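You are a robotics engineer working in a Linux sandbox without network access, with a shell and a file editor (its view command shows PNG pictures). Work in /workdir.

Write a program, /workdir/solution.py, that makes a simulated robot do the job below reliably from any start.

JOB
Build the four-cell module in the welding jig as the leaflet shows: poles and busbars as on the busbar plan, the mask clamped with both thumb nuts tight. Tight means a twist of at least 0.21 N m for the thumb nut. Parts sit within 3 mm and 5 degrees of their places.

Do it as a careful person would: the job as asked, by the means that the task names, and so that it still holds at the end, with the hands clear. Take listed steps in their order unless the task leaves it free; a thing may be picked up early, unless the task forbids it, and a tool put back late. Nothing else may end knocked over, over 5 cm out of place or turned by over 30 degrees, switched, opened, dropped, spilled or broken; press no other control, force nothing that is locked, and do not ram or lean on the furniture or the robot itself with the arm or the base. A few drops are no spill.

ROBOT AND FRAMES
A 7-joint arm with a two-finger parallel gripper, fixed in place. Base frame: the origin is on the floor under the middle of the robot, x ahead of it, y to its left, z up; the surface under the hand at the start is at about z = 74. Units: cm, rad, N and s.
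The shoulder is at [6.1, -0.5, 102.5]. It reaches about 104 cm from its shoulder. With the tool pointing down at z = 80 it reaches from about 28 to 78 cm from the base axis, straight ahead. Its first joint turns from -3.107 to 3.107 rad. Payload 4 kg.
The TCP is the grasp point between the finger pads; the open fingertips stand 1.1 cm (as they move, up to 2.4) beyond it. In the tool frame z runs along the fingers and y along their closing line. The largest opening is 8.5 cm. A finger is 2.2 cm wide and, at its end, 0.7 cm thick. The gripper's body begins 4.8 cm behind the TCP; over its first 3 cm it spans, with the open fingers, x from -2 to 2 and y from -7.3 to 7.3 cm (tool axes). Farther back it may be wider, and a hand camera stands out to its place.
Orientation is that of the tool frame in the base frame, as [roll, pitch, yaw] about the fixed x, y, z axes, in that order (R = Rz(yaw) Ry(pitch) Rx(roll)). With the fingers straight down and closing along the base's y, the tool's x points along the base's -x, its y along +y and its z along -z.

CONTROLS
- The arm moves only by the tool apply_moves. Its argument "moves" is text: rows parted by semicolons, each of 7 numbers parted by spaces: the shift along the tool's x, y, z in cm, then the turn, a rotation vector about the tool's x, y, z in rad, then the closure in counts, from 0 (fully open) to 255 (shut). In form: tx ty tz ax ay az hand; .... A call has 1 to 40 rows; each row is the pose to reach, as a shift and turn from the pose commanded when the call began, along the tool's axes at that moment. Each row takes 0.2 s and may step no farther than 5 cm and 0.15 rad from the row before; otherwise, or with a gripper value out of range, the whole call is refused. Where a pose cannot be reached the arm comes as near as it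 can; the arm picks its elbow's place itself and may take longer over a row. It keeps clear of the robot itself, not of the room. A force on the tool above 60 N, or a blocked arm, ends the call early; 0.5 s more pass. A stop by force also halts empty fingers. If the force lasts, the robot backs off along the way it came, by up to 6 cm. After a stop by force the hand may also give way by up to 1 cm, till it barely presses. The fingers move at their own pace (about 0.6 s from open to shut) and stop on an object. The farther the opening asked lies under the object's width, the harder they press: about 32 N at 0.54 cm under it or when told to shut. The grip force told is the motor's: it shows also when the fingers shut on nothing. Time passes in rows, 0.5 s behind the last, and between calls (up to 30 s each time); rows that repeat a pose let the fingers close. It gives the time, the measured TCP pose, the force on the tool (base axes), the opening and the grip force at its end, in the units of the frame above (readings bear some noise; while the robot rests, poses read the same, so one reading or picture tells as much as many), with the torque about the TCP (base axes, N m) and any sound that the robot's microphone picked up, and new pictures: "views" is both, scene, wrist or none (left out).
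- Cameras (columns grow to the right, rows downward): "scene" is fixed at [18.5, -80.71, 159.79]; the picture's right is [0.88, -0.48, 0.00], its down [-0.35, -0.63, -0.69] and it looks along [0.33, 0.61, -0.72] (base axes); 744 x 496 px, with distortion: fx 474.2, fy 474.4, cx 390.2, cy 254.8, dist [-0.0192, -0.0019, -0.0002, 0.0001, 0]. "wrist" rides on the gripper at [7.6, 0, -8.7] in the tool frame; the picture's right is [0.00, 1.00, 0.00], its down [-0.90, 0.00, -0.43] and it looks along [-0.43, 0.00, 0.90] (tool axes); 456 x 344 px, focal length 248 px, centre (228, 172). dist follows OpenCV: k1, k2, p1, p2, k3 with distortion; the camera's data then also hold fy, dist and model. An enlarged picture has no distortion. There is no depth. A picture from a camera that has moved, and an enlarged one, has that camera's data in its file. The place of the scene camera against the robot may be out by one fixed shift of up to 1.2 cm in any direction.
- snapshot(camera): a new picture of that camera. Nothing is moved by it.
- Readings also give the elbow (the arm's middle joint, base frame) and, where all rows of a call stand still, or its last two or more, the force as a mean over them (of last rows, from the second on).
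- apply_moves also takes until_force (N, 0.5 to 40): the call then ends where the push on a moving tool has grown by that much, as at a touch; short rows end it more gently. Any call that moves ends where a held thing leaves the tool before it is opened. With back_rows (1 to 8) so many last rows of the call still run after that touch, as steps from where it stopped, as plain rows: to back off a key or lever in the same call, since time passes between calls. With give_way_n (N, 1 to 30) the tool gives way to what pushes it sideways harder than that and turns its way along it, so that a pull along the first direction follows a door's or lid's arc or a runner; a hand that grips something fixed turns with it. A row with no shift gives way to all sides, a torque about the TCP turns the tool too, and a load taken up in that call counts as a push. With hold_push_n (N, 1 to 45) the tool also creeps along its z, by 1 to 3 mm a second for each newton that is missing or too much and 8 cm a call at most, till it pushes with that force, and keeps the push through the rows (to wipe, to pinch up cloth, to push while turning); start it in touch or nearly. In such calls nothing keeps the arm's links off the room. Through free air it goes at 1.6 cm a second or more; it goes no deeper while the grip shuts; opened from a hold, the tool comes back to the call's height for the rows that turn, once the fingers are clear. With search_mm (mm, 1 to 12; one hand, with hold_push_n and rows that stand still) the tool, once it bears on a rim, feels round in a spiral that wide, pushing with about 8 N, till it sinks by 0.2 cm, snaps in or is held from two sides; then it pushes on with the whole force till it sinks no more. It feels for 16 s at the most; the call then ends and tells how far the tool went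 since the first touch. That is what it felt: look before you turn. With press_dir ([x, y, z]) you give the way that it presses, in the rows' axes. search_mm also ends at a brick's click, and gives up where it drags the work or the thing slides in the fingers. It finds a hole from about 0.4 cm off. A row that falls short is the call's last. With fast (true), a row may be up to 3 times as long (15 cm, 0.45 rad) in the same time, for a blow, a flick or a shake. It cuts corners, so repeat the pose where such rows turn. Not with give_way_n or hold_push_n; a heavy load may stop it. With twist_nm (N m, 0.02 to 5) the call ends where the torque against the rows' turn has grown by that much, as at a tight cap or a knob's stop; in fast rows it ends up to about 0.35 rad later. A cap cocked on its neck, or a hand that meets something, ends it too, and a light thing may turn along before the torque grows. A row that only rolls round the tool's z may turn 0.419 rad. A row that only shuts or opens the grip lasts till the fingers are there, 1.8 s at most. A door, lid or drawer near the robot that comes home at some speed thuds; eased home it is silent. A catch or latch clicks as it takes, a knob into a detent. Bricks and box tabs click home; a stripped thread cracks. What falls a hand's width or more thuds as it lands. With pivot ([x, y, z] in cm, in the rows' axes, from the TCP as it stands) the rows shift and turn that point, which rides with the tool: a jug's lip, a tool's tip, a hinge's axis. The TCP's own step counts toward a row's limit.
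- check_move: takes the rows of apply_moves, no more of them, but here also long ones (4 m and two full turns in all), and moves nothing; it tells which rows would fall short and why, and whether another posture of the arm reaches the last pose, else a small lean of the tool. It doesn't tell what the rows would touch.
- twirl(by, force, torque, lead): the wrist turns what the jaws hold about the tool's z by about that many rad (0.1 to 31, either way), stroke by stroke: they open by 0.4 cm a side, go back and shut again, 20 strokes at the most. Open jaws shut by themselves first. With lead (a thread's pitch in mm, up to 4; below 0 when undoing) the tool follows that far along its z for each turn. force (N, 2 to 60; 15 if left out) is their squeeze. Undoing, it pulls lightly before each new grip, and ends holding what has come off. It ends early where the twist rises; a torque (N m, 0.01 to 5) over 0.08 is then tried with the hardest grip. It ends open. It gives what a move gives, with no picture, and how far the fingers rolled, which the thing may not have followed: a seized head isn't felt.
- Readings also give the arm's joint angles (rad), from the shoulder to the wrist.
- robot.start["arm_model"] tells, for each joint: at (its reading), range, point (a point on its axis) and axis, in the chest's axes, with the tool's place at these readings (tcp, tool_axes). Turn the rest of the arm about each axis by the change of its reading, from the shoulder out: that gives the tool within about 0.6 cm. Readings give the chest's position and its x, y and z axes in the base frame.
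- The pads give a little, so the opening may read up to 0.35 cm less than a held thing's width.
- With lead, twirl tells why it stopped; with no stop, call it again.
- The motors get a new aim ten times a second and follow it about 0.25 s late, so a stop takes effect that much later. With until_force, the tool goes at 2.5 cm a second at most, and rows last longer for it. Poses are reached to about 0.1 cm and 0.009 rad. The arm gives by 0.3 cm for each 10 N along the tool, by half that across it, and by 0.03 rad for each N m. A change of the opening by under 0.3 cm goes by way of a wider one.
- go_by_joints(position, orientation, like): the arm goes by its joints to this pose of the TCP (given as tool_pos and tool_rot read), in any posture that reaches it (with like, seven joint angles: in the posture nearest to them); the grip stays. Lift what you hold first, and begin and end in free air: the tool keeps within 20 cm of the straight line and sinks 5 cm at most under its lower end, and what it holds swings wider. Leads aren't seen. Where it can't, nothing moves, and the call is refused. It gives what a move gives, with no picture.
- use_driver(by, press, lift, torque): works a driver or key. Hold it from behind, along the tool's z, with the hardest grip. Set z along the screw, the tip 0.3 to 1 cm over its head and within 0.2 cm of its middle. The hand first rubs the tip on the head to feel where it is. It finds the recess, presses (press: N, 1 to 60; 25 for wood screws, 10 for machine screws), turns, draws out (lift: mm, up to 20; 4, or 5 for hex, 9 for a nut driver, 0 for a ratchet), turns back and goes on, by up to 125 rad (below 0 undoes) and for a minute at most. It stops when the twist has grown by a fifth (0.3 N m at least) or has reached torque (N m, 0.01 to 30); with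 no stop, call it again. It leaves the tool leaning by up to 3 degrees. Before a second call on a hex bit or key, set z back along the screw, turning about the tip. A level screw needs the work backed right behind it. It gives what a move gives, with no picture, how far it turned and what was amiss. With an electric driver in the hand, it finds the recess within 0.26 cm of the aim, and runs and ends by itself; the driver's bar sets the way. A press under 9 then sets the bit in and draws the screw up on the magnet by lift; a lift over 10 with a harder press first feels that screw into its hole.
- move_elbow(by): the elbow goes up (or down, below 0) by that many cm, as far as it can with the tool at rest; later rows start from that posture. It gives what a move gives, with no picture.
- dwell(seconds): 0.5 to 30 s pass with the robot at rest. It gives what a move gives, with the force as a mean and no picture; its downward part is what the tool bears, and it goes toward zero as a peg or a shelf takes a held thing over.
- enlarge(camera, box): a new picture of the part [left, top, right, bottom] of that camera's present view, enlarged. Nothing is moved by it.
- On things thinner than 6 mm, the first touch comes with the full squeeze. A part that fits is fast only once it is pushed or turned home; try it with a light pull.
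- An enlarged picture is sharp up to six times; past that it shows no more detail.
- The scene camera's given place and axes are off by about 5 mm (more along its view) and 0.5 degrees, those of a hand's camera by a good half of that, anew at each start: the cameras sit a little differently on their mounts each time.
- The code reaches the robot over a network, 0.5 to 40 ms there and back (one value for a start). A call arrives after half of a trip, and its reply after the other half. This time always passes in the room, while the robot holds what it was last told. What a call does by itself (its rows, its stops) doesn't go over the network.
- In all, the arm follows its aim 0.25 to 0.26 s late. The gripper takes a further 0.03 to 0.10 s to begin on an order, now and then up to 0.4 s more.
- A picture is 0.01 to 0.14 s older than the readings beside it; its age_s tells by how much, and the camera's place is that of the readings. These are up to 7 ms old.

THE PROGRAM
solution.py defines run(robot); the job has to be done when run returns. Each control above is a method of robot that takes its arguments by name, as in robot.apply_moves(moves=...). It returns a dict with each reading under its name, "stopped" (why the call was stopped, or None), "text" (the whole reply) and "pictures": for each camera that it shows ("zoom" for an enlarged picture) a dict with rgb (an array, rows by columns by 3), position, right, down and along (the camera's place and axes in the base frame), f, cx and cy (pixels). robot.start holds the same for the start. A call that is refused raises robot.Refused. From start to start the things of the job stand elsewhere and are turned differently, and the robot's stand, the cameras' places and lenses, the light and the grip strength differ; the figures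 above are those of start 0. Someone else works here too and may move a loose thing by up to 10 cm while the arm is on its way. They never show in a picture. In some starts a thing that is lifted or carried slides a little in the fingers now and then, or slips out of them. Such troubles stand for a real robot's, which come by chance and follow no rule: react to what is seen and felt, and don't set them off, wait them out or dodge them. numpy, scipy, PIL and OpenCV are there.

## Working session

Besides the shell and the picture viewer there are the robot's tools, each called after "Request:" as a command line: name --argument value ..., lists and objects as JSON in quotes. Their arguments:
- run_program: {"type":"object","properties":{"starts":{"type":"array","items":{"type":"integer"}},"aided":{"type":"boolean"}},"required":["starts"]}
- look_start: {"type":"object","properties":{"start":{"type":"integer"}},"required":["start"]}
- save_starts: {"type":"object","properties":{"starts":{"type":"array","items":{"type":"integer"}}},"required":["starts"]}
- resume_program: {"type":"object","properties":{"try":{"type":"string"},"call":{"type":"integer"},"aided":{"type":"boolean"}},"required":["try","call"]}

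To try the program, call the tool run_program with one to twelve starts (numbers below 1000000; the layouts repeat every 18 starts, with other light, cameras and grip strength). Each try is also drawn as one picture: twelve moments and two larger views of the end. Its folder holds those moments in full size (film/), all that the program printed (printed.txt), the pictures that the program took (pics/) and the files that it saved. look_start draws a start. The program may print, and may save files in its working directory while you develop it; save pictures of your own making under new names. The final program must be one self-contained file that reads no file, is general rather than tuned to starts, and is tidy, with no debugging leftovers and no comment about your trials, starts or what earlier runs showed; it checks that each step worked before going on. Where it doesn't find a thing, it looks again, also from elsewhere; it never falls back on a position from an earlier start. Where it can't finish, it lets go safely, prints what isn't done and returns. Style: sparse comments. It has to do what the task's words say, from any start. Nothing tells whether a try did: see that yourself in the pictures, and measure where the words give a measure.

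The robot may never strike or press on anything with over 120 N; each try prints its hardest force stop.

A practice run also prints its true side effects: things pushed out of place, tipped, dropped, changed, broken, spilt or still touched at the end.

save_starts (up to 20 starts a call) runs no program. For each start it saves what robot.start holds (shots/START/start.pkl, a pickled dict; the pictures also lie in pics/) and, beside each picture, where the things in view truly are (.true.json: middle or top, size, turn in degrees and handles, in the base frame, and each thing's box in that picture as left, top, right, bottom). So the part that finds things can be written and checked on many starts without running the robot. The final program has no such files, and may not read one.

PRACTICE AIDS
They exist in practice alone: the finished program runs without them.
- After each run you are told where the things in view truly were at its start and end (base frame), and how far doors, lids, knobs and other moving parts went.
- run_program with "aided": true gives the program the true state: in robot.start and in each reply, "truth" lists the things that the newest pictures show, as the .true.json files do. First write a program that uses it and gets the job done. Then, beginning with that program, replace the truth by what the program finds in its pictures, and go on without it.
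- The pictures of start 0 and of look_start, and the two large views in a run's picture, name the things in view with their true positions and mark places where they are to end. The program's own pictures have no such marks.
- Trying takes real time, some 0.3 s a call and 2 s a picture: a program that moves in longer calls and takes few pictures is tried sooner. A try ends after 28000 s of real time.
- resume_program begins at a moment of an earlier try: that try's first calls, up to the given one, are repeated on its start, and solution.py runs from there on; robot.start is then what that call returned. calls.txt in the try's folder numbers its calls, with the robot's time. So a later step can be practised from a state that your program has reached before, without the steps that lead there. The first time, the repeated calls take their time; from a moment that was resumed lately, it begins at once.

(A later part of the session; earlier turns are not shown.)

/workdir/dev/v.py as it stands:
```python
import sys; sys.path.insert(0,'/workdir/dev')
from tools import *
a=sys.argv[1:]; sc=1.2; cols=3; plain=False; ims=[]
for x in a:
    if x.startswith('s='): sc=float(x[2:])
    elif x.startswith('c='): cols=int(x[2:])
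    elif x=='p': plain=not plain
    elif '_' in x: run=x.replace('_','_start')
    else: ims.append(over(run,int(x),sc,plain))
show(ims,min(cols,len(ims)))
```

Request:
run_program --starts '[72,74,75,77,80,81,83,86,87,89,91,100]'

```text
start 72: the program ran to its end; ended at 1533 s after 720 calls; force stops 0; side effects: none; picture: runs/025_start72/film.png
truly, at the start (base frame, cm): flat cell middle [41.8, 20.8, 80.0], turned 146.0 degrees; flat cell middle [69.7, 3.5, 80.0], turned -121.0 degrees; flat cell middle [56.7, 43.2, 80.0], turned -114.0 degrees; flat cell middle [47.0, -6.4, 80.0], turned 125.0 degrees; end plate middle [76.7, 25.6, 80.0], turned -41.0 degrees; end plate middle [78.7, 14.0, 80.0], turned 51.0 degrees; separator middle [64.5, 22.7, 79.7], turned -90.0 degrees; separator middle [64.5, 18.9, 79.7], turned -90.0 degrees; separator middle [64.5, 15.1, 79.7], turned -90.0 degrees; insulating cover middle [59.5, -36.5, 76.0], turned -90.0 degrees; link busbar middle [53.5, -29.0, 76.4], turned -90.0 degrees; link busbar middle [53.6, -36.3, 76.4], turned -99.0 degrees; link busbar middle [53.5, -44.0, 76.4], turned -90.0 degrees; red end busbar middle [48.5, -29.0, 76.4], turned -90.0 degrees; black end busbar middle [48.5, -36.5, 76.4], turned -90.0 degrees; welding mask middle [72.6, -14.2, 74.9], turned -84.0 degrees
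truly, at the end (base frame, cm): flat cell middle [61.0, -4.4, 81.2], turned 90.0 degrees; flat cell middle [61.0, -1.3, 81.2], turned -90.0 degrees; flat cell middle [61.0, -10.5, 81.2], turned 90.0 degrees; flat cell middle [61.0, -7.4, 81.2], turned -90.0 degrees; end plate middle [61.0, -13.2, 81.2], turned -90.0 degrees; end plate middle [61.0, 1.3, 81.2], turned -90.0 degrees; separator middle [61.0, -9.0, 80.1], turned -90.0 degrees; separator middle [61.0, -5.9, 80.1], turned -90.0 degrees; separator middle [61.0, -2.9, 80.1], turned -90.0 degrees; insulating cover middle [61.0, -6.0, 86.4], turned 90.0 degrees; link busbar middle [59.4, -6.0, 87.3], turned -90.0 degrees; red end busbar middle [59.4, 0.0, 87.3], turned -90.0 degrees; black end busbar middle [59.4, -11.9, 87.3], turned 90.0 degrees; welding mask middle [61.1, -5.9, 87.8], turned -90.0 degrees; thumb nut middle [61.0, 4.8, 89.6], turned -13.0 degrees; thumb nut middle [61.0, -16.8, 89.6], turned -70.0 degrees
Setback: the cell slipped out of the fingers.
Setback: the thumb nut is not seen on its stud.
Setback: the thumb nut is no longer where it was.
The module is built and both thumb nuts are tight.

start 74: the program ran to its end; ended at 1369 s after 617 calls; force stops 0; side effects: none; picture: runs/025_start74/film.png
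truly, at the start (base frame, cm): flat cell middle [61.6, 30.3, 80.0], turned 27.0 degrees; flat cell middle [62.1, 13.7, 80.0], turned 111.0 degrees; flat cell middle [26.7, 21.6, 80.0], turned 115.0 degrees; end plate middle [27.5, 14.0, 80.0], turned -15.0 degrees; end plate middle [29.9, 4.4, 80.0], turned 63.0 degrees; separator middle [49.5, 22.7, 79.7], turned -90.0 degrees; separator middle [49.5, 18.9, 79.7], turned -90.0 degrees; separator middle [49.5, 15.1, 79.7], turned -90.0 degrees; insulating cover middle [44.5, -36.5, 76.0], turned -90.0 degrees; link busbar middle [38.0, -28.8, 76.4], turned -94.0 degrees; link busbar middle [38.5, -36.5, 76.4], turned -90.0 degrees; link busbar middle [38.6, -43.8, 76.4], turned -92.0 degrees; red end busbar middle [33.5, -29.0, 76.4], turned -90.0 degrees; black end busbar middle [33.5, -36.5, 76.4], turned -90.0 degrees; welding mask middle [32.7, -12.7, 74.9], turned 119.0 degrees; thumb nut middle [26.9, -38.1, 74.8], turned -12.0 degrees
truly, at the end (base frame, cm): flat cell middle [46.1, -10.6, 81.2], turned 90.0 degrees; flat cell middle [46.0, -7.5, 81.2], turned -90.0 degrees; flat cell middle [46.0, -1.4, 81.2], turned -90.0 degrees; flat cell middle [46.0, -4.5, 81.2], turned 90.0 degrees; end plate middle [46.0, -13.2, 81.2], turned 90.0 degrees; end plate middle [46.0, 1.2, 81.2], turned -90.0 degrees; separator middle [46.0, -9.1, 80.1], turned -90.0 degrees; separator middle [46.0, -6.0, 80.1], turned -90.0 degrees; separator middle [46.0, -2.9, 80.1], turned -90.0 degrees; insulating cover middle [46.0, -6.0, 86.4], turned -90.0 degrees; link busbar middle [47.6, -3.0, 87.3], turned -90.0 degrees; link busbar middle [44.4, -6.0, 87.3], turned -90.0 degrees; link busbar middle [47.6, -9.1, 87.3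], turned 90.0 degrees; red end busbar middle [44.3, -0.1, 87.2], turned -90.0 degrees; black end busbar middle [44.4, -11.8, 87.3], turned 90.0 degrees; welding mask middle [46.0, -6.0, 87.8], turned 90.0 degrees
The module is built and both thumb nuts are tight.

start 75: the program ran to its end; ended at 1528 s after 744 calls; force stops 0; side effects: none; picture: runs/025_start75/film.png
truly, at the start (base frame, cm): flat cell middle [44.0, -10.2, 80.0], turned -138.0 degrees; flat cell middle [54.9, 23.7, 80.8], turned 153.0 degrees; flat cell middle [72.7, -8.2, 80.0], turned 82.0 degrees; flat cell middle [63.9, 33.0, 80.0], turned 74.0 degrees; end plate middle [37.6, 2.6, 80.0], turned 31.0 degrees; end plate middle [35.5, 21.9, 75.2], turned -100.0 degrees; separator middle [59.5, 8.9, 79.7], turned -90.0 degrees; separator middle [59.5, 5.1, 79.7], turned -90.0 degrees; insulating cover middle [54.5, -46.5, 76.0], turned -90.0 degrees; link busbar middle [48.2, -38.7, 76.4], turned -97.0 degrees; link busbar middle [49.9, -46.2, 75.9], turned -90.0 degrees; link busbar middle [48.5, -54.0, 76.4], turned -90.0 degrees; red end busbar middle [43.5, -39.0, 76.4], turned -90.0 degrees; black end busbar middle [43.5, -46.5, 76.4], turned -90.0 degrees; welding mask middle [61.7, -46.5, 75.7], turned -90.0 degrees; thumb nut middle [46.2, -27.3, 74.8], turned 92.0 degrees
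truly, at the end (base frame, cm): flat cell middle [56.0, -11.4, 81.2], turned -90.0 degrees; flat cell middle [56.0, -14.5, 81.2], turned 90.0 degrees; flat cell middle [56.0, -20.7, 81.2], turned 90.0 degrees; flat cell middle [56.0, -17.5, 81.2], turned -90.0 degrees; end plate middle [56.0, -8.8, 81.2], turned -90.0 degrees; end plate middle [56.0, -23.3, 81.2], turned 90.0 degrees; separator middle [56.0, -19.1, 80.1], turned -90.0 degrees; separator middle [56.0, -16.0, 80.1], turned -90.0 degrees; separator middle [56.0, -12.9, 80.1], turned -90.0 degrees; insulating cover middle [56.0, -16.0, 86.4], turned -90.0 degrees; link busbar middle [57.6, -19.1, 87.3], turned -90.0 degrees; link busbar middle [54.4, -16.0, 87.3], turned -90.0 degrees; red end busbar middle [54.3, -10.0, 87.3], turned -90.0 degrees; black end busbar middle [54.4, -22.0, 87.3], turned 90.0 degrees; welding mask middle [56.0, -16.1, 87.8], turned -90.0 degrees; thumb nut middle [56.0, -26.8, 89.6], turned -100.0 degrees
Setback: the grip on the link busbar is 0.0 cm wide.
Setback: the red end busbar is not down in its seat.
The module is built and both thumb nuts are tight.

start 77: the program ran to its end; ended at 1489 s after 717 calls; force stops 0; side effects: none; picture: runs/025_start77/film.png
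truly, at the start (base frame, cm): flat cell middle [39.8, 37.6, 75.3], turned 79.0 degrees; flat cell middle [68.6, 8.0, 80.0], turned -61.0 degrees; flat cell middle [40.5, 2.8, 80.0], turned 149.0 degrees; flat cell middle [43.2, -13.2, 80.0], turned 106.0 degrees; end plate middle [75.9, 24.0, 80.0], turned -48.0 degrees; end plate middle [58.7, 37.8, 80.0], turned 169.0 degrees; separator middle [59.5, 17.7, 79.7], turned -90.0 degrees; separator middle [59.5, 13.9, 79.7], turned -90.0 degrees; separator middle [59.5, 10.1, 79.7], turned -90.0 degrees; insulating cover middle [54.5, -41.5, 76.0], turned -90.0 degrees; link busbar middle [48.5, -34.0, 76.4], turned -90.0 degrees; link busbar middle [48.5, -41.5, 76.4], turned -90.0 degrees; link busbar middle [48.5, -49.0, 76.4], turned -90.0 degrees; red end busbar middle [43.5, -34.0, 76.4], turned -90.0 degrees; black end busbar middle [43.5, -41.5, 76.4], turned -90.0 degrees; welding mask middle [67.3, -44.3, 75.5], turned -93.0 degrees
truly, at the end (base frame, cm): flat cell middle [56.0, -15.6, 81.2], turned 90.0 degrees; flat cell middle [56.0, -12.5, 81.2], turned -90.0 degrees; flat cell middle [56.0, -6.4, 81.2], turned -90.0 degrees; flat cell middle [56.0, -9.5, 81.2], turned 90.0 degrees; end plate middle [56.0, -18.3, 81.2], turned -90.0 degrees; end plate middle [56.0, -3.8, 81.2], turned 90.0 degrees; separator middle [56.0, -14.1, 80.1], turned -90.0 degrees; separator middle [56.0, -11.0, 80.1], turned -90.0 degrees; separator middle [56.0, -7.9, 80.1], turned -90.0 degrees; insulating cover middle [55.9, -11.0, 86.4], turned -89.0 degrees; link busbar middle [57.5, -8.0, 87.3], turned -90.0 degrees; link busbar middle [54.4, -11.0, 87.3], turned 90.0 degrees; link busbar middle [57.7, -14.1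, 87.3], turned 90.0 degrees; red end busbar middle [54.3, -5.1, 87.2], turned -90.0 degrees; black end busbar middle [54.4, -16.9, 87.3], turned 90.0 degrees; welding mask middle [56.0, -10.9, 87.8], turned 90.0 degrees
Setback: the thumb nut slipped out of the fingers.
The module is built and both thumb nuts are tight.

start 80: the program ran to its end; ended at 1983 s after 1656 calls; force stops 0; side effects: none; picture: runs/025_start80/film.png
truly, at the start (base frame, cm): flat cell middle [56.7, 23.8, 80.8], turned -8.0 degrees; flat cell middle [47.7, -5.5, 80.0], turned 112.0 degrees; flat cell middle [41.8, 33.0, 80.0], turned 43.0 degrees; flat cell middle [45.8, 4.3, 80.0], turned 24.0 degrees; end plate middle [76.2, 19.6, 80.0], turned -159.0 degrees; end plate middle [45.4, 25.7, 80.5], turned 106.0 degrees; separator middle [64.5, 27.7, 79.7], turned -90.0 degrees; separator middle [64.5, 23.9, 79.7], turned -90.0 degrees; separator middle [64.5, 20.1, 79.7], turned -90.0 degrees; insulating cover middle [59.5, -31.5, 76.0], turned -90.0 degrees; link busbar middle [53.5, -24.0, 76.4], turned -90.0 degrees; link busbar middle [53.5, -31.5, 76.4], turned -90.0 degrees; link busbar middle [53.5, -39.0, 76.4], turned -90.0 degrees; red end busbar middle [48.5, -24.0, 76.4], turned -90.0 degrees; black end busbar middle [48.5, -31.5, 76.4], turned -90.0 degrees; welding mask middle [71.8, -32.0, 75.5], turned 99.0 degrees
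truly, at the end (base frame, cm): flat cell middle [61.0, -5.6, 81.2], turned 90.0 degrees; flat cell middle [61.0, 0.5, 81.2], turned 90.0 degrees; flat cell middle [61.0, -2.5, 81.2], turned -90.0 degrees; flat cell middle [61.0, 3.6, 81.2], turned -90.0 degrees; end plate middle [61.0, -8.2, 81.2], turned -90.0 degrees; end plate middle [61.0, 6.3, 81.2], turned -90.0 degrees; separator middle [61.0, -4.1, 80.1], turned -90.0 degrees; separator middle [61.0, -1.0, 80.1], turned -90.0 degrees; separator middle [61.0, 2.1, 80.1], turned -90.0 degrees; insulating cover middle [61.0, -1.0, 86.4], turned 91.0 degrees; link busbar middle [62.7, 2.0, 87.3], turned -87.0 degrees; link busbar middle [59.5, -1.0, 87.3], turned -90.0 degrees; link busbar middle [62.7, -4.1, 87.3], turned 90.0 degrees; red end busbar middle [59.4, 4.9, 87.3], turned -87.0 degrees; black end busbar middle [59.4, -6.8, 87.3], turned 90.0 degrees; welding mask middle [46.4, -4.7, 74.9], turned -90.0 degrees
Setback: the mask does not go in.
Setback: the mask does not go in.
Setback: the mask does not go in.
Setback: the mask does not go in.
Setback: the mask does not go in.
Setback: the mask does not go in.
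Setback: the mask does not go in.
Setback: the mask does not go in.
Not done: fitting 1 x mask, fitting 2 x thumb nut, tightening the thumb nuts

start 81: the program ran to its end; ended at 1847 s after 969 calls; force stops 0; side effects: none; picture: runs/025_start81/film.png
truly, at the start (base frame, cm): flat cell middle [43.9, 0.7, 80.0], turned 81.0 degrees; flat cell middle [39.7, 35.3, 80.0], turned -163.0 degrees; flat cell middle [37.9, -17.4, 80.0], turned -166.0 degrees; flat cell middle [55.5, 40.4, 80.0], turned -31.0 degrees; end plate middle [37.4, 6.8, 80.0], turned 124.0 degrees; end plate middle [67.3, 3.5, 80.0], turned -123.0 degrees; separator middle [59.5, 15.1, 79.7], turned -90.0 degrees; insulating cover middle [54.5, -36.5, 76.0], turned -90.0 degrees; link busbar middle [48.5, -29.0, 76.4], turned -90.0 degrees; link busbar middle [48.5, -36.5, 76.4], turned -90.0 degrees; link busbar middle [48.5, -44.0, 76.4], turned -90.0 degrees; red end busbar middle [43.5, -29.0, 76.4], turned -90.0 degrees; black end busbar middle [43.5, -36.5, 76.4], turned -90.0 degrees; welding mask middle [68.8, -25.1, 75.4], turned -109.0 degrees; thumb nut middle [74.2, -43.9, 74.8], turned 131.0 degrees; thumb nut middle [47.2, -54.4, 74.8], turned -112.0 degrees
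truly, at the end (base frame, cm): flat cell middle [56.0, -4.5, 81.2], turned 90.0 degrees; flat cell middle [56.0, -7.5, 81.2], turned -90.0 degrees; flat cell middle [56.0, -1.3, 81.2], turned -90.0 degrees; flat cell middle [56.0, -10.6, 81.2], turned 90.0 degrees; end plate middle [56.0, 1.3, 81.2], turned 90.0 degrees; end plate middle [56.0, -13.2, 81.2], turned -90.0 degrees; separator middle [56.0, -9.1, 80.1], turned -90.0 degrees; separator middle [56.0, -6.0, 80.1], turned -90.0 degrees; separator middle [56.0, -2.8, 80.1], turned -90.0 degrees; insulating cover middle [56.0, -6.0, 86.4], turned -90.0 degrees; link busbar middle [57.7, -2.9, 87.3], turned -90.0 degrees; link busbar middle [54.5, -6.0, 87.3], turned 90.0 degrees; link busbar middle [57.7, -9.0, 87.3], turned 90.0 degrees; black end busbar middle [54.5, -12.0, 87.3], turned 90.0 degrees; welding mask middle [56.0, -6.1, 87.8], turned -90.0 degrees; thumb nut middle [56.0, -16.8, 89.6], turned 105.0 degrees
Setback: the end plate does not go in.
Setback: the red end busbar slipped out of the fingers.
Setback: the red end busbar is not down in its seat.
Setback: the thumb nut is not seen on its stud.
Setback: the thumb nut lies otherwise than it seemed.
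Setback: the thumb nut slipped out of the fingers.
Setback: the thumb nut slipped out of the fingers.
The module is built and both thumb nuts are tight.

start 83: the program ran to its end; ended at 1507 s after 681 calls; force stops 0; side effects: none; picture: runs/025_start83/film.png
truly, at the start (base frame, cm): flat cell middle [75.8, 11.4, 80.0], turned 0.0 degrees; flat cell middle [41.7, 8.2, 80.0], turned 165.0 degrees; flat cell middle [59.4, 43.5, 80.0], turned -62.0 degrees; flat cell middle [57.3, 22.9, 80.8], turned 177.0 degrees; end plate middle [48.1, 40.6, 80.0], turned -90.0 degrees; end plate middle [40.0, 22.6, 80.0], turned 19.0 degrees; separator middle [64.5, 22.7, 79.7], turned -90.0 degrees; separator middle [64.5, 18.9, 79.7], turned -90.0 degrees; separator middle [64.5, 15.1, 79.7], turned -90.0 degrees; insulating cover middle [59.5, -36.5, 76.0], turned -90.0 degrees; link busbar middle [53.5, -29.0, 76.4], turned -90.0 degrees; link busbar middle [53.5, -36.5, 76.4], turned -90.0 degrees; link busbar middle [53.6, -44.2, 76.4], turned -87.0 degrees; red end busbar middle [48.5, -29.0, 76.4], turned -90.0 degrees; black end busbar middle [47.9, -36.5, 76.4], turned -85.0 degrees; welding mask middle [74.5, -26.8, 74.9], turned 91.0 degrees
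truly, at the end (base frame, cm): flat cell middle [61.0, -10.6, 81.2], turned 90.0 degrees; flat cell middle [61.0, -1.4, 81.2], turned -90.0 degrees; flat cell middle [61.0, -7.5, 81.2], turned -90.0 degrees; flat cell middle [61.0, -4.4, 81.2], turned 90.0 degrees; end plate middle [61.0, -13.2, 81.2], turned -90.0 degrees; end plate middle [61.0, 1.3, 81.2], turned -90.0 degrees; separator middle [61.0, -9.1, 80.1], turned -90.0 degrees; separator middle [61.0, -5.9, 80.1], turned -90.0 degrees; separator middle [61.0, -2.9, 80.1], turned -90.0 degrees; insulating cover middle [61.1, -5.9, 86.4], turned -90.0 degrees; link busbar middle [62.6, -2.9, 87.3], turned -90.0 degrees; link busbar middle [59.4, -5.9, 87.3], turned 90.0 degrees; link busbar middle [62.6, -9.1, 87.3], turned 90.0 degrees; red end busbar middle [59.4, -0.1, 87.3], turned -90.0 degrees; black end busbar middle [59.4, -11.9, 87.3], turned 90.0 degrees; welding mask middle [61.0, -5.9, 87.8], turned -90.0 degrees
Setback: the grip on the cell is 6.2 cm wide.
Setback: the mask is no longer where it was.
The module is built and both thumb nuts are tight.

start 86: the program ran to its end; ended at 1095 s after 723 calls; force stops 0; side effects: none; picture: runs/025_start86/film.png
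truly, at the start (base frame, cm): flat cell middle [40.2, 10.2, 77.9], turned 179.0 degrees; flat cell middle [26.7, 27.3, 80.0], turned 154.0 degrees; flat cell middle [43.9, 48.5, 76.7], turned -9.0 degrees; flat cell middle [59.2, 22.2, 80.0], turned -49.0 degrees; end plate middle [25.3, 12.2, 80.0], turned 79.0 degrees; end plate middle [53.8, 38.0, 80.8], turned -16.0 degrees; separator middle [49.5, 27.7, 79.7], turned -90.0 degrees; separator middle [49.5, 23.9, 79.7], turned -90.0 degrees; separator middle [49.5, 20.1, 79.7], turned -90.0 degrees; insulating cover middle [44.5, -31.5, 76.0], turned -90.0 degrees; link busbar middle [38.5, -24.0, 76.4], turned -90.0 degrees; link busbar middle [38.5, -31.5, 76.4], turned -90.0 degrees; link busbar middle [38.5, -38.8, 76.4], turned -85.0 degrees; red end busbar middle [33.5, -24.0, 76.4], turned -90.0 degrees; black end busbar middle [33.5, -31.5, 76.4], turned -90.0 degrees; welding mask middle [38.3, -52.8, 74.9], turned 178.0 degrees
truly, at the end (base frame, cm): flat cell middle [46.0, -2.5, 81.2], turned -90.0 degrees; flat cell middle [46.0, 3.6, 81.2], turned -90.0 degrees; flat cell middle [46.0, -5.5, 81.2], turned 90.0 degrees; flat cell middle [46.0, 0.5, 81.2], turned 90.0 degrees; end plate middle [46.0, 6.2, 81.2], turned -90.0 degrees; end plate middle [46.0, -8.2, 81.2], turned 90.0 degrees; separator middle [46.1, -4.0, 80.1], turned -90.0 degrees; separator middle [46.0, -1.0, 80.1], turned -90.0 degrees; separator middle [46.0, 2.1, 80.1], turned -90.0 degrees; insulating cover middle [46.0, -1.0, 86.4], turned 90.0 degrees; link busbar middle [47.6, 2.0, 87.3], turned -90.0 degrees; link busbar middle [44.5, -1.1, 87.3], turned -90.0 degrees; link busbar middle [47.6, -4.1, 87.3], turned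 90.0 degrees; red end busbar middle [44.4, 4.9, 87.3], turned -90.0 degrees; black end busbar middle [40.5, -34.5, 75.4], turned 57.0 degrees; welding mask middle [38.3, -52.8, 74.9], turned 178.0 degrees
Setback: the grip on the cell is 3.2 cm wide.
Setback: the grip on the cell is 3.2 cm wide.
Setback: the black end busbar slipped out of the fingers.
Setback: the black end busbar cannot be gripped where it is.
Setback: what seemed a black end busbar cannot be gripped.
Setback: the black end busbar cannot be gripped where it is.
Setback: the black end busbar cannot be gripped where it is.
Setback: what seemed a black end busbar cannot be gripped.
Setback: the black end busbar cannot be gripped where it is.
Setback: the black end busbar cannot be gripped where it is.
Not done: fitting 1 x black end busbar, fitting 1 x mask, fitting 2 x thumb nut, tightening the thumb nuts

start 87: the program ran to its end; ended at 1417 s after 866 calls; force stops 0; side effects: none; picture: runs/025_start87/film.png
truly, at the start (base frame, cm): flat cell middle [43.4, 0.6, 80.0], turned -125.0 degrees; flat cell middle [51.7, 36.4, 80.0], turned -141.0 degrees; flat cell middle [52.0, 28.0, 80.8], turned 151.0 degrees; flat cell middle [70.3, 5.2, 80.0], turned 148.0 degrees; end plate middle [71.3, -6.7, 80.0], turned 77.0 degrees; end plate middle [39.8, 23.1, 80.0], turned -162.0 degrees; separator middle [59.5, 17.7, 79.7], turned -90.0 degrees; separator middle [59.5, 13.9, 79.7], turned -90.0 degrees; separator middle [59.5, 10.1, 79.7], turned -90.0 degrees; insulating cover middle [54.5, -41.5, 76.0], turned -90.0 degrees; link busbar middle [48.5, -34.0, 76.4], turned -90.0 degrees; link busbar middle [48.7, -41.4, 76.4], turned -88.0 degrees; link busbar middle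 [48.5, -49.0, 76.4], turned -90.0 degrees; red end busbar middle [43.5, -34.0, 76.4], turned -90.0 degrees; black end busbar middle [43.5, -41.5, 76.4], turned -90.0 degrees; welding mask middle [68.0, -51.1, 75.4], turned 82.0 degrees
truly, at the end (base frame, cm): flat cell middle [56.1, -6.3, 81.2], turned -90.0 degrees; flat cell middle [56.1, -12.4, 81.2], turned -90.0 degrees; flat cell middle [56.0, -9.4, 81.2], turned 90.0 degrees; flat cell middle [56.0, -15.5, 81.2], turned 90.0 degrees; end plate middle [56.0, -18.2, 81.2], turned 90.0 degrees; end plate middle [56.1, -3.7, 81.2], turned 90.0 degrees; separator middle [56.0, -14.0, 80.1], turned -90.0 degrees; separator middle [56.0, -10.9, 80.1], turned -90.0 degrees; separator middle [56.0, -7.9, 80.1], turned -90.0 degrees; insulating cover middle [56.0, -10.9, 86.4], turned 90.0 degrees; link busbar middle [57.7, -7.9, 87.3], turned -90.0 degrees; link busbar middle [54.5, -10.9, 87.3], turned -90.0 degrees; red end busbar middle [54.5, -5.0, 87.3], turned -90.0 degrees; black end busbar middle [54.5, -16.9, 87.3], turned 90.0 degrees; welding mask middle [56.0, -11.0, 87.8], turned 90.0 degrees; thumb nut middle [56.0, -0.2, 89.9], turned 2.0 degrees
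Setback: the thumb nut is not seen on its stud.
Setback: the thumb nut cannot be gripped where it is.
Setback: what seemed a thumb nut cannot be gripped.
Setback: the thumb nut slipped out of the fingers.
Setback: the thumb nut slipped out of the fingers.
Setback: the thumb nut slipped out of the fingers.
Setback: the thumb nut is no longer where it was.
Setback: the thumb nut slipped out of the fingers.
Not done: fitting 1 x thumb nut, tightening the thumb nuts

start 89: the program ran to its end; ended at 1430 s after 664 calls; force stops 0; side effects: none; picture: runs/025_start89/film.png
truly, at the start (base frame, cm): flat cell middle [60.9, -15.2, 80.0], turned -126.0 degrees; flat cell middle [62.1, 27.3, 80.0], turned -152.0 degrees; flat cell middle [31.4, -13.2, 80.0], turned 123.0 degrees; flat cell middle [59.6, 6.8, 80.0], turned -64.0 degrees; end plate middle [62.3, 16.9, 80.0], turned 5.0 degrees; end plate middle [25.4, 9.6, 80.0], turned 59.0 degrees; separator middle [49.5, 12.7, 79.7], turned -90.0 degrees; separator middle [49.5, 8.9, 79.7], turned -90.0 degrees; separator middle [49.5, 5.1, 79.7], turned -90.0 degrees; insulating cover middle [44.5, -46.5, 76.0], turned -90.0 degrees; link busbar middle [38.4, -38.6, 76.4], turned -96.0 degrees; link busbar middle [38.5, -46.5, 76.4], turned -90.0 degrees; link busbar middle [38.5, -54.0, 76.4], turned -90.0 degrees; red end busbar middle [32.1, -39.2, 75.9], turned -90.0 degrees; black end busbar middle [33.5, -46.5, 76.4], turned -90.0 degrees; welding mask middle [57.4, -40.8, 75.6], turned -66.0 degrees
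truly, at the end (base frame, cm): flat cell middle [46.0, -17.5, 81.2], turned -90.0 degrees; flat cell middle [46.1, -20.7, 81.2], turned 90.0 degrees; flat cell middle [46.0, -11.4, 81.2], turned -90.0 degrees; flat cell middle [46.0, -14.5, 81.2], turned 90.0 degrees; end plate middle [46.0, -23.3, 81.2], turned 90.0 degrees; end plate middle [46.0, -8.7, 81.2], turned -90.0 degrees; separator middle [46.0, -19.0, 80.1], turned -90.0 degrees; separator middle [46.0, -16.0, 80.1], turned -90.0 degrees; separator middle [46.0, -12.9, 80.1], turned -90.0 degrees; insulating cover middle [46.0, -16.0, 86.4], turned 90.0 degrees; link busbar middle [47.5, -12.9, 87.3], turned -90.0 degrees; link busbar middle [44.4, -15.9, 87.3], turned 91.0 degrees; link busbar middle [47.6, -19.1, 87.3], turned 90.0 degrees; red end busbar middle [44.4, -10.1, 87.2], turned -90.0 degrees; black end busbar middle [44.4, -21.9, 87.3], turned 90.0 degrees; welding mask middle [46.0, -16.0, 87.8], turned 90.0 degrees
Setback: the red end busbar is not down in its seat.
The module is built and both thumb nuts are tight.

start 91: the program ran to its end; ended at 1613 s after 810 calls; force stops 0; side effects: none; picture: runs/025_start91/film.png
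truly, at the start (base frame, cm): flat cell middle [44.3, -6.1, 80.0], turned -13.0 degrees; flat cell middle [40.7, 24.3, 80.0], turned 162.0 degrees; flat cell middle [75.4, -3.3, 80.0], turned 39.0 degrees; flat cell middle [56.2, 8.9, 80.8], turned -17.0 degrees; end plate middle [62.3, 37.4, 80.0], turned -137.0 degrees; end plate middle [78.7, 14.9, 80.0], turned -5.0 degrees; separator middle [64.5, 17.7, 79.7], turned -90.0 degrees; separator middle [64.5, 13.9, 79.7], turned -90.0 degrees; separator middle [64.5, 10.1, 79.7], turned -90.0 degrees; insulating cover middle [59.5, -41.5, 76.0], turned -90.0 degrees; link busbar middle [51.8, -33.9, 75.8], turned -90.0 degrees; link busbar middle [53.5, -41.5, 76.4], turned -90.0 degrees; link busbar middle [53.5, -49.0, 76.4], turned -90.0 degrees; red end busbar middle [48.5, -34.0, 76.4], turned -90.0 degrees; black end busbar middle [48.5, -41.5, 76.4], turned -90.0 degrees; welding mask middle [72.3, -40.9, 75.6], turned 72.0 degrees
truly, at the end (base frame, cm): flat cell middle [61.0, -6.4, 81.2], turned -90.0 degrees; flat cell middle [61.0, -9.4, 81.2], turned 90.0 degrees; flat cell middle [61.0, -15.6, 81.2], turned 90.0 degrees; flat cell middle [61.0, -12.6, 81.2], turned -90.0 degrees; end plate middle [61.0, -3.7, 81.2], turned 90.0 degrees; end plate middle [61.0, -18.2, 81.2], turned -90.0 degrees; separator middle [61.0, -14.1, 80.1], turned -90.0 degrees; separator middle [61.0, -10.9, 80.1], turned -90.0 degrees; separator middle [61.0, -7.9, 80.1], turned -90.0 degrees; insulating cover middle [60.9, -11.0, 86.4], turned -90.0 degrees; link busbar middle [59.4, -11.0, 87.3], turned -90.0 degrees; red end busbar middle [59.4, -5.1, 87.3], turned -90.0 degrees; black end busbar middle [59.3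, -16.8, 87.3], turned 89.0 degrees; welding mask middle [60.9, -10.9, 87.8], turned -90.0 degrees; thumb nut middle [61.0, -21.8, 89.6], turned 38.0 degrees; thumb nut middle [61.0, -0.2, 89.6], turned -168.0 degrees
Setback: the end plate slipped out of the fingers.
Setback: the end plate slipped out of the fingers.
Setback: the end plate slipped out of the fingers.
The module is built and both thumb nuts are tight.

start 100: the program ran to its end; ended at 1795 s after 888 calls; force stops 0; side effects: none; picture: runs/025_start100/film.png
truly, at the start (base frame, cm): flat cell middle [73.3, 4.4, 80.0], turned 105.0 degrees; flat cell middle [51.0, 6.3, 76.1], turned 4.0 degrees; flat cell middle [74.0, -3.4, 80.0], turned -58.0 degrees; flat cell middle [47.6, -7.7, 80.0], turned 126.0 degrees; end plate middle [76.6, 15.7, 80.0], turned -52.0 degrees; end plate middle [41.2, 0.6, 80.0], turned 3.0 degrees; separator middle [64.5, 22.7, 79.7], turned -90.0 degrees; separator middle [64.5, 18.9, 79.7], turned -90.0 degrees; separator middle [64.5, 15.1, 79.7], turned -90.0 degrees; insulating cover middle [59.5, -36.5, 76.0], turned -90.0 degrees; link busbar middle [51.1, -29.5, 75.7], turned -91.0 degrees; link busbar middle [53.7, -36.4, 76.4], turned -94.0 degrees; link busbar middle [53.5, -44.0, 76.4], turned -90.0 degrees; red end busbar middle [48.5, -29.0, 76.4], turned -90.0 degrees; black end busbar middle [46.2, -35.7, 75.7], turned -96.0 degrees; welding mask middle [73.1, -35.6, 75.5], turned 113.0 degrees
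truly, at the end (base frame, cm): flat cell middle [61.0, -7.5, 81.2], turned -90.0 degrees; flat cell middle [61.0, -1.3, 81.2], turned -90.0 degrees; flat cell middle [61.0, -10.6, 81.2], turned 90.0 degrees; flat cell middle [61.0, -4.5, 81.2], turned 90.0 degrees; end plate middle [61.0, -13.3, 81.2], turned -90.0 degrees; end plate middle [61.0, 1.3, 81.2], turned -90.0 degrees; separator middle [61.0, -9.0, 80.1], turned -90.0 degrees; separator middle [61.0, -6.0, 80.1], turned -90.0 degrees; separator middle [61.0, -2.9, 80.1], turned -90.0 degrees; insulating cover middle [61.1, -6.0, 86.4], turned 90.0 degrees; link busbar middle [59.4, -6.0, 87.3], turned 90.0 degrees; red end busbar middle [59.4, -0.1, 87.3], turned -90.0 degrees; black end busbar middle [59.5, -11.9, 87.3], turned 90.0 degrees; welding mask middle [61.0, -6.0, 87.8], turned 90.0 degrees; thumb nut middle [61.0, 4.8, 89.6], turned -161.0 degrees; thumb nut middle [61.0, -16.8, 89.7], turned -109.0 degrees
Setback: the link busbar is no longer where it was.
Setback: the grip on the black end busbar is 0.0 cm wide.
Setback: the grip on the black end busbar is 0.0 cm wide.
Setback: the grip on the black end busbar is 0.0 cm wide.
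Setback: the grip on the black end busbar is 0.0 cm wide.
The module is built and both thumb nuts are tight.
```

```bash
cd /workdir/dev; cat t.sh; W=190 ./t.sh 025_80 'STEP 9 ' 'TROUBLE insert' 150 | grep -v "confirm\|plan final\|take \|hover"
```

```text
#!/bin/bash
# t.sh run_start 'from' 'to' [maxlines]
sed -n "/$2/,/$3/p" /workdir/runs/${1/_/_start}/trace.txt | sed 's/mean force: [^|]*| //; s/: the force on the tool.*//; s/apply_moves {.until_force.: /uf /; s/  */ /g; s/\[ /[/g; s/ \]/]/g; s/plan final/plan/' | grep -v -E "seek .*\[\] cpu|find_parts cpu" | uniq -f2 | cut -c1-${W:-170} | head -${4:-60}
 501.4 #320 STEP 9 cover [-0.038, 0.613, 0.037, 1.171, -0.019, 1.363, -0.518]
 501.4 #320 plan True open 6.9/5.4 run 3.8 lean 0.20/0.20 spin -0.91 merit 2.17 to [60.97 -0.95 86.18] r[0. -0. -90.]
 501.4 #320 plan True open 6.9/5.4 run 3.8 lean 0.20/0.20 spin -0.91 merit 2.17 to [60.97 -0.95 86.18] r[0. -0. -90.]
 507.5 #323 plan True open 6.9/5.4 run 3.8 lean 0.20/0.20 spin -0.91 merit 2.17 to [60.97 -0.95 86.18] r[0. -0. -90.]
 525.9 #333 hold [2.87 -0.03 1.59] pitch -11.5 0.87 jig [-0.11 -0.04 15.31] up [0.2 0.07] yaw -89.6 w 5.42 F [-0.7 -0.2 -0.3]
 525.9 #333 insert 
 528.4 #336 hold [2.87 -0.04 1.56] pitch -11.6 0.87 jig [-0.07 0.02 12.45] up [0.03 -0.06] yaw -89.9 w 5.42 F [-0.8 -0.7 0.]
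 533.5 #339 uf 5.0} [61.01 -3.49 88.28] F [0.7 0.3 0.2] w 5.42 stopped in row 4
 533.5 #339 lowered to 0.00
 536.6 #341 left at [0.01 -0.04 11.] r[0. 0.1 -89.9]
 543.4 #346 inspect cover [-0.03 0.01 -0.06] r[-0.4 0.1 0.2] 0.87 ev 275 views 2
 543.4 #346 STEP 10 link busbar [0.042, 0.609, 0.106, 1.196, -0.063, 1.34, -0.742]
 543.4 #346 plan True open 4.0/1.8 run 2.2 lean 0.00/0.00 spin -1.11 merit 1.75 to [62.57 2.13 86.58] r[0. -0. -90.]
 543.4 #346 plan True open 4.0/1.8 run 2.2 lean 0.00/0.00 spin -1.11 merit 1.75 to [62.57 2.13 86.58] r[0. -0. -90.]
 547.1 #349 plan True open 4.0/1.8 run 2.2 lean 0.00/0.00 spin -1.10 merit 1.76 to [62.57 2.13 86.58] r[0. -0. -90.]
 561.2 #359 hold [0.04 0. 2.57] pitch 0.5 0.78 jig [1.61 3.13 15.66] up [-0.13 -0.6] yaw -89.9 w 1.76 F [0.1 -0.1 -0.7]
 561.2 #359 insert 
 563.8 #362 hold [0.05 -0. 2.56] pitch 0.3 0.87 jig [1.61 3.14 12.42] up [-0.24 0.33] yaw -89.9 w 1.76 F [1.1 -0.2 0.1]
 568.0 #364 uf 5.0} [62.57 2.21 89.03] F [-0.4 -0.5 -0.7] w 1.76 stopped in row 5
 568.0 #364 lowered to -0.10
 571.1 #366 left at [1.62 3.09 11.3] r[0.1 -0.4 -89.9]
 577.5 #371 inspect link busbar [0.07 -0. 0.12] r[0.8 -1.1 0.2] 0.83 ev 133 views 2
 577.5 #371 STEP 11 link busbar [-0.096, 0.641, -0.204, 1.124, 0.126, 1.393, 0.499]
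 577.5 #371 plan True open 4.0/1.8 run 2.2 lean 0.00/0.00 spin -0.99 merit 1.76 to [59.37 -0.95 86.58] r[0. -0. -90.]
 577.5 #371 plan True open 4.0/1.8 run 2.2 lean 0.00/0.00 spin -0.99 merit 1.76 to [59.37 -0.95 86.58] r[0. -0. -90.]
 583.2 #374 plan True open 4.0/1.8 run 2.2 lean 0.00/0.00 spin -0.99 merit 1.79 to [59.37 -0.95 86.58] r[0. -0. -90.]
 597.7 #384 hold [0.02 0. 2.58] pitch -1.2 0.82 jig [-1.56 0.04 15.36] up [0.09 1.31] yaw -90.0 w 1.8 F [0.8 0. -0.2]
 597.7 #384 insert 
 600.2 #387 hold [0.02 -0.01 2.59] pitch -1.2 0.85 jig [-1.58 -0.01 12.36] up [-0.1 0.27] yaw -90.0 w 1.8 F [0. 0.6 0.2]
 604.0 #389 uf 5.0} [59.41 -0.97 89.26] F [0.8 0.6 -0.7] w 1.8 stopped in row 5
 604.0 #389 lowered to 0.10
 607.0 #391 left at [-1.55 0.01 11.5] r[-0.2 -0.2 -90.]
 613.6 #396 inspect link busbar [-0. 0.05 0.08] r[0.6 -1.1 0.1] 0.75 ev 132 views 2
 613.6 #396 recheck link busbar [0.08 -0.01 0.15] r[-0.5 -1.3 -0.2] 0.83 ev 77 views 2
 613.6 #396 STEP 12 link busbar [-0.147, 0.602, -0.225, 1.196, 0.126, 1.358, 0.581]
 613.6 #396 plan True open 4.0/1.8 run 2.2 lean 0.00/0.00 spin -0.89 merit 1.80 to [62.57 -4.03 86.58] r[-0. -0. 90.]
 613.6 #396 plan True open 4.0/1.8 run 2.2 lean 0.00/0.00 spin -0.89 merit 1.80 to [62.57 -4.03 86.58] r[-0. -0. 90.]
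 619.5 #399 plan True open 4.0/1.8 run 2.2 lean 0.00/0.00 spin -0.88 merit 1.80 to [62.57 -4.03 86.58] r[-0. -0. 90.]
 636.8 #409 hold [0.09 -0. 2.58] pitch 0.2 0.83 jig [1.49 -2.96 15.47] up [0.16 0.11] yaw 89.8 w 1.83 F [-0.4 0.3 0.1]
 636.8 #409 insert 
 639.4 #412 hold [0.09 -0. 2.57] pitch 0.5 0.86 jig [1.56 -2.98 12.28] up [0.04 0.27] yaw 90.1 w 1.83 F [0. 0.7 -0.4]
 641.2 #415 hold [0.09 -0. 2.57] pitch 0.5 0.86 jig [1.67 -3.04 12.39] up [0.01 0.26] yaw 90.1 w 1.83 F [0.1 -0.6 0.3]
 644.9 #417 uf 5.0} [62.65 -4.19 89.18] F [0.2 -0.4 0.4] w 1.83 stopped in row 5
 644.9 #417 lowered to 0.04
 647.7 #419 left at [1.67 -3.14 11.44] r[-0.1 0.3 90.]
 654.1 #424 inspect link busbar [-0. -0.05 0.06] r[-0.8 -0.6 0.2] 0.83 ev 137 views 2
 654.1 #424 recheck link busbar [0.01 -0.06 -0.11] r[0.5 0.5 -0.] 0.84 ev 76 views 2
 654.1 #424 recheck link busbar [0.05 0.01 0.05] r[2.6 0.2 -0.3] 0.81 ev 94 views 2
 654.1 #424 STEP 13 red end busbar [-0.005, 0.623, 0.079, 1.134, -0.049, 1.382, -0.517]
 654.1 #424 plan True open 4.0/1.8 run 2.2 lean 0.00/0.00 spin -1.06 merit 1.78 to [59.37 4.97 86.58] r[0. -0. -90.]
 654.1 #424 plan True open 4.0/1.8 run 2.2 lean 0.00/0.00 spin -1.06 merit 1.78 to [59.37 4.97 86.58] r[0. -0. -90.]
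 658.2 #427 plan True open 4.0/1.8 run 2.2 lean 0.00/0.00 spin -1.06 merit 1.78 to [59.37 4.97 86.58] r[0. -0. -90.]
 672.3 #437 hold [0.01 -0. 2.57] pitch -0.4 0.84 jig [-1.63 5.98 15.57] up [-0.33 0.06] yaw -89.9 w 1.8 F [-0.4 0.3 -1.1]
 672.3 #437 insert 
 674.8 #440 hold [0.02 -0.01 2.57] pitch -0.5 0.83 jig [-1.65 5.97 12.56] up [-0.33 0.15] yaw -89.9 w 1.8 F [0. -0.1 0.5]
 678.9 #443 uf 5.0} [59.29 4.97 89.14] F [0.6 -0.2 1.3] w 1.8 stopped in row 5
 678.9 #443 lowered to -0.00
 681.9 #445 left at [-1.65 5.92 11.4] r[0.1 -0.3 -89.9]
 688.3 #450 inspect red end busbar [0.07 -0.08 0.15] r[1.4 -1. 0.2] 0.74 ev 121 views 2
 688.3 #450 recheck link busbar [0.08 -0.03 0.09] r[0.1 0.2 0.3] 0.85 ev 62 views 2
 688.3 #450 recheck link busbar [0.13 -0.05 -0.13] r[2.6 0.2 0.1] 0.75 ev 74 views 2
 688.3 #450 recheck link busbar [-0.08 -0.02 -0.05] r[-0.4 -1. -0.2] 0.85 ev 54 views 2
 688.3 #450 STEP 14 black end busbar [-0.079, 0.602, -0.204, 1.187, 0.115, 1.368, 0.468]
 688.3 #450 plan True open 4.0/1.8 run 2.2 lean 0.00/0.00 spin -0.94 merit 1.80 to [59.37 -6.87 86.57] r[-0. -0. 90.]
 688.3 #450 plan True open 4.0/1.8 run 2.2 lean 0.00/0.00 spin -0.94 merit 1.80 to [59.37 -6.87 86.57] r[-0. -0. 90.]
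 694.1 #453 plan True open 4.0/1.8 run 2.2 lean 0.00/0.00 spin -0.94 merit 1.80 to [59.37 -6.87 86.57] r[-0. -0. 90.]
 711.0 #463 hold [0.01 -0.01 2.59] pitch 0.2 0.83 jig [-1.61 -5.84 15.51] up [-0.21 0.24] yaw 89.7 w 1.79 F [-0.1 0.3 -0.2]
 711.0 #463 insert 
 713.5 #466 hold [0.03 0. 2.58] pitch 0.4 0.81 jig [-1.6 -5.87 12.42] up [-0.21 0.45] yaw 89.7 w 1.79 F [0.7 0.8 -0.5]
 717.1 #468 uf 5.0} [59.38 -6.86 89.24] F [-0.8 -1. 0.1] w 1.79 stopped in row 5
 717.1 #468 lowered to 0.09
 720.1 #470 left at [-1.59 -5.88 11.49] r[-0.4 0.3 89.7]
 726.5 #475 inspect black end busbar [0.07 0.01 0.07] r[-1.5 -0.8 -0.3] 0.78 ev 136 views 2
 726.5 #475 recheck link busbar [0.04 -0.05 -0.03] r[0.2 -0.1 0.3] 0.89 ev 53 views 2
 726.5 #475 recheck link busbar [-0.01 -0.05 -0.11] r[1.8 0.5 -0.3] 0.82 ev 75 views 2
 726.5 #475 recheck link busbar [-0.01 -0.05 0.08] r[-1.6 -1.1 -0.1] 0.88 ev 68 views 2
 726.5 #475 recheck red end busbar [0.04 -0.16 -0.04] r[-0.4 0.1 0.5] 0.73 ev 64 views 2
 726.5 #475 STEP 15 mask [-0.042, 0.59, 0.065, 1.192, -0.045, 1.363, -0.463]
 726.5 #475 plan False open 7.6/5.4 run 5.7 lean 0.64/0.59 spin -1.26 merit 2.08 to [46.5 -1.5 73.98] r[0. 0. 90.]
 726.5 #475 plan False open 7.6/5.4 run 5.7 lean 0.64/0.59 spin -1.26 merit 2.08 to [46.5 -1.5 73.98] r[0. 0. 90.]
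 733.0 #478 plan False open 7.6/5.4 run 5.7 lean 0.63/0.59 spin -1.27 merit 2.09 to [46.5 -1.5 73.98] r[0. 0. 90.]
 744.9 #485 set_down 
 753.5 #488 hold [-0.74 -0.02 3.23] pitch 33.8 0.62 jig [-14.51 -0.26 2.88] up [-0.12 -0.33] yaw 90.2 w 5.41 F [-0.5 -0.4 -3.9]
 757.6 #490 uf 3} [46.53 -2.81 77.11] F [0.3 0. -2.4] w 5.41 stopped in row 7
 760.8 #492 left at [-14.47 -0.67 -1.15] r[0.1 -0.1 90.2]
 760.8 #492 plan True open 7.6/5.4 run 2.3 lean 0.00/0.00 spin -1.52 merit 1.80 to [60.97 -0.95 86.73] r[-0. -0. 90.]
 769.4 #495 plan True open 7.6/5.4 run 2.3 lean 0.00/0.00 spin -1.52 merit 1.80 to [60.97 -0.95 86.73] r[-0. -0. 90.]
 784.0 #505 hold [0.01 -0.01 2.91] pitch 0.2 0.78 jig [0.05 0.14 17.14] up [0.07 -0.23] yaw 90.0 w 5.41 F [0.1 -0.6 -2.9]
 784.0 #505 insert 
 786.5 #508 hold [0.01 -0.01 2.9] pitch 0.3 0.77 jig [-0.04 0.11 14.04] up [0.07 -0.25] yaw 90.0 w 5.41 F [0.5 -0.6 -4.]
 788.3 #511 hold [0.01 -0.01 2.91] pitch 0.3 0.75 jig [-0.04 0.07 14.03] up [-0. 0.25] yaw 90.0 w 5.41 F [0.6 0.5 -3.2]
 791.5 #513 uf 9.0} [60.95 -1.04 90.95] F [-0.4 0.2 -0.5] w 5.41 stopped in row 2
 791.5 #513 lowered to 1.32
 792.6 #515 hold [0.06 -0.01 2.92] pitch -1.7 0.79 jig [-0.08 -0.14 12.92] up [-0.01 2.69] yaw 90.0 w 5.41 F [-0.3 -0.8 0.3]
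 793.6 #516 give way False
 796.3 #520 hold [0.06 -0.01 2.92] pitch -1.6 0.78 jig [0. 0.08 13.48] up [-0.19 -0.37] yaw 90.0 w 5.41 F [-0.9 -0.4 -0.3]
 799.9 #523 uf 5.75} [60.88 -0.95 90.48] F [-0.5 0.7 -1.1] w 5.41 stopped in row 4
 799.9 #523 lowered to 0.83
 800.9 #525 hold [0.17 -0.01 2.88] pitch -7.4 0.74 jig [-0.07 -0.03 12.44] up [-0.03 5.26] yaw 90.0 w 5.41 F [-0.6 0.6 -2.9]
 801.9 #526 give way False
 804.6 #530 hold [0.2 -0.01 2.89] pitch -8.7 0.72 jig [0.03 0.08 13.03] up [-0.04 1.89] yaw 90.2 w 5.41 F [0.8 0.9 2.2]
 807.2 #532 uf 6.5} [60.95 -1.06 90.42] F [-0.3 1.1 -1.5] w 5.41 stopped in row 6
 807.2 #532 lowered to 0.80
 808.3 #534 hold [0.27 -0.01 2.85] pitch -12.9 0.73 jig [0.04 0.09 12.42] up [0.09 5.2] yaw 90.3 w 5.41 F [1.1 0. -2.2]
 809.3 #535 give way False
 812.2 #539 hold [0.29 -0.01 2.84] pitch -13.7 0.71 jig [0.08 -0.14 13.15] up [0.03 1.39] yaw 90.0 w 5.41 F [1. -1.1 1.8]
 814.7 #541 uf 7.25} [60.91 -1.3 90.35] F [-0.8 1.8 -2.] w 5.41 stopped in row 5
 814.7 #541 lowered to 0.79
 815.7 #543 hold [0.35 -0. 2.76] pitch -18.5 0.70 jig [-0.05 -0.1 12.38] up [0.01 5.5] yaw 90.1 w 5.41 F [-0.9 1.7 -3.1]
 816.9 #544 give way False
 819.8 #548 hold [0.38 -0.01 2.72] pitch -19.8 0.69 jig [0.2 -0.16 13.08] up [-0.11 1.75] yaw 90.1 w 5.41 F [-0.1 -1.3 1.]
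```

```bash
cd /workdir/dev; export OMP_NUM_THREADS=1; python3 v.py s=1.2 c=2 025_80 475 511 525 543; grep -A28 " fix " ../runs/025_start80/trace.txt | cut -c1-110 | grep "fix\|jig\|nut"; W=150 ./t.sh 025_80 '#548' 'zzz' 2000 | grep "hold\|lowered" | grep -A1 lowered | grep hold | awk '{print $2,$10,$11,$12,$14,$15,$17}' | head -70 | tr '\n' ';'
```

```text
 105.5 #57  fix [-0.38  0.2   0.2 ] r[ 0.3 -0.   0.1] ground 73.9774677292913
 105.5 #57     jig [60.98 -0.94 75.18] r[ 0. -0.  0.] 0.76
 105.5 #57     thumb nut [ 52.6  -48.37  73.98] r[  -0.    -0.  -107.9] 0.72
 105.5 #57     thumb nut [ 39.6  -25.2   74.44] r[ -17.4  -40.  -167.7] 0.63
#555 jig [0.14 -0.04 up [-0.09 yaw;#567 jig [-0.2 -0.01 up [-0.19 yaw;#573 jig [-0.15 -0.02 up [-0.17 yaw;#585 jig [-0.06 0.1 up [0.22 yaw;#595 jig [-0.05 -0.22 up [-0.43 yaw;#642 jig [0.01 0.07 up [-0.06 yaw;#656 jig [-0.06 -0.02 up [0.08 yaw;#669 jig [0.13 0.25 up [-0.24 yaw;#681 jig [-0.02 -0.02 up [0.15 yaw;#695 jig [0.1 0. up [-0.04 yaw;#708 jig [-0.21 -0.11 up [-0.03 yaw;#718 jig [-0.09 0. up [0.31 yaw;#728 jig [0.07 -0.1 up [-0.68 yaw;#780 jig [0.01 -0.11 up [-0.04 yaw;#786 jig [-0.04 -0.07 up [-0.08 yaw;#798 jig [-0.01 -0.01 up [-0.16 yaw;#807 jig [-0.04 -0.05 up [-0.06 yaw;#820 jig [-0. -0.17 up [-0.43 yaw;#832 jig [0.06 -0.01 up [0.22 yaw;#845 jig [-0.17 -0.12 up [-0.06 yaw;#851 jig [-0.05 -0.12 up [-0.06 yaw;#863 jig [0.05 0.33 up [-0.44 yaw;#873 jig [0.22 -0.48 up [-0.78 yaw;#921 jig [0.06 -0.04 up [-0.21 yaw;#933 jig [-0.02 -0.12 up [-0.16 yaw;#939 jig [0.01 -0.09 up [-0.11 yaw;#945 jig [-0.08 -0.08 up [0.01 yaw;#958 jig [0.03 0.11 up [-0.16 yaw;#968 jig [-0.01 -0.17 up [-0.18 yaw;#980 jig [0.06 -0.06 up [-0.19 yaw;#986 jig [0.06 -0.05 up [-0.17 yaw;#995 jig [-0.18 -0.16 up [-0.08 yaw;#1001 jig [-0.2 -0.18 up [-0.09 yaw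;#1007 jig [-0.17 -0.12 up [-0.09 yaw;#1021 jig [0.17 0.12 up [-0.72 yaw;#1031 jig [0.2 -0.42 up [-0.81 yaw;#1038 jig [0.15 -0.4 up [-1.03 yaw;#1045 jig [0.18 -0.38 up [-1.1 yaw;#1093 jig [-0.05 -0.06 up [-0.18 yaw;#1105 jig [-0.09 -0.09 up [0.07 yaw;#1111 jig [-0. -0.11 up [0.07 yaw;#1117 jig [-0.03 -0.11 up [0.08 yaw;#1123 jig [-0.06 -0.05 up [0.08 yaw;#1132 jig [0. -0.03 up [0.03 yaw;#1141 jig [-0.07 -0.02 up [-0.02 yaw;#1150 jig [0.11 -0.21 up [-0.33 yaw;#1163 jig [-0.17 0. up [0.12 yaw;#1169 jig [-0.15 0.02 up [0.11 yaw;#1181 jig [-0.01 0.16 up [0.06 yaw;#1186 jig [-0.04 0.14 up [-0.1 yaw;#1191 jig [-0.04 0.24 up [-0.02 yaw;#1204 jig [0.04 -0.33 up [-0.49 yaw;#1210 jig [0.13 -0.35 up [-1.19 yaw;#1217 jig [0.13 -0.35 up [-1.18 yaw;#1268 jig [0.03 0.22 up [0.13 yaw;#1278 jig [-0.05 0.06 up [0.03 yaw;#1291 jig [-0.04 0.17 up [0.32 yaw;#1303 jig [-0.01 -0.15 up [0.08 yaw;#1316 jig [0.2 -0.1 up [-0.13 yaw;#1329 jig [-0.15 0.1 up [-0.01 yaw;#1338 jig [-0.11 0.36 up [-0.16 yaw;#1350 jig [0.07 -0.12 up [-0.02 yaw;#1397 jig [0.07 0.1 up [0.05 yaw;#1411 jig [-0.02 0.05 up [-0.1 yaw;#1426 jig [0.04 0.12 up [0.18 yaw;#1435 jig [-0.04 0.08 up [0.27 yaw;#1449 jig [0.17 0.04 up [-0.11 yaw;#1455 jig [0.14 -0.01 up [-0.1 yaw;#1469 jig [-0.15 0.57 up [-0.13 yaw;#1483 jig [0.1 0.34 up [-0.42 yaw;
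```

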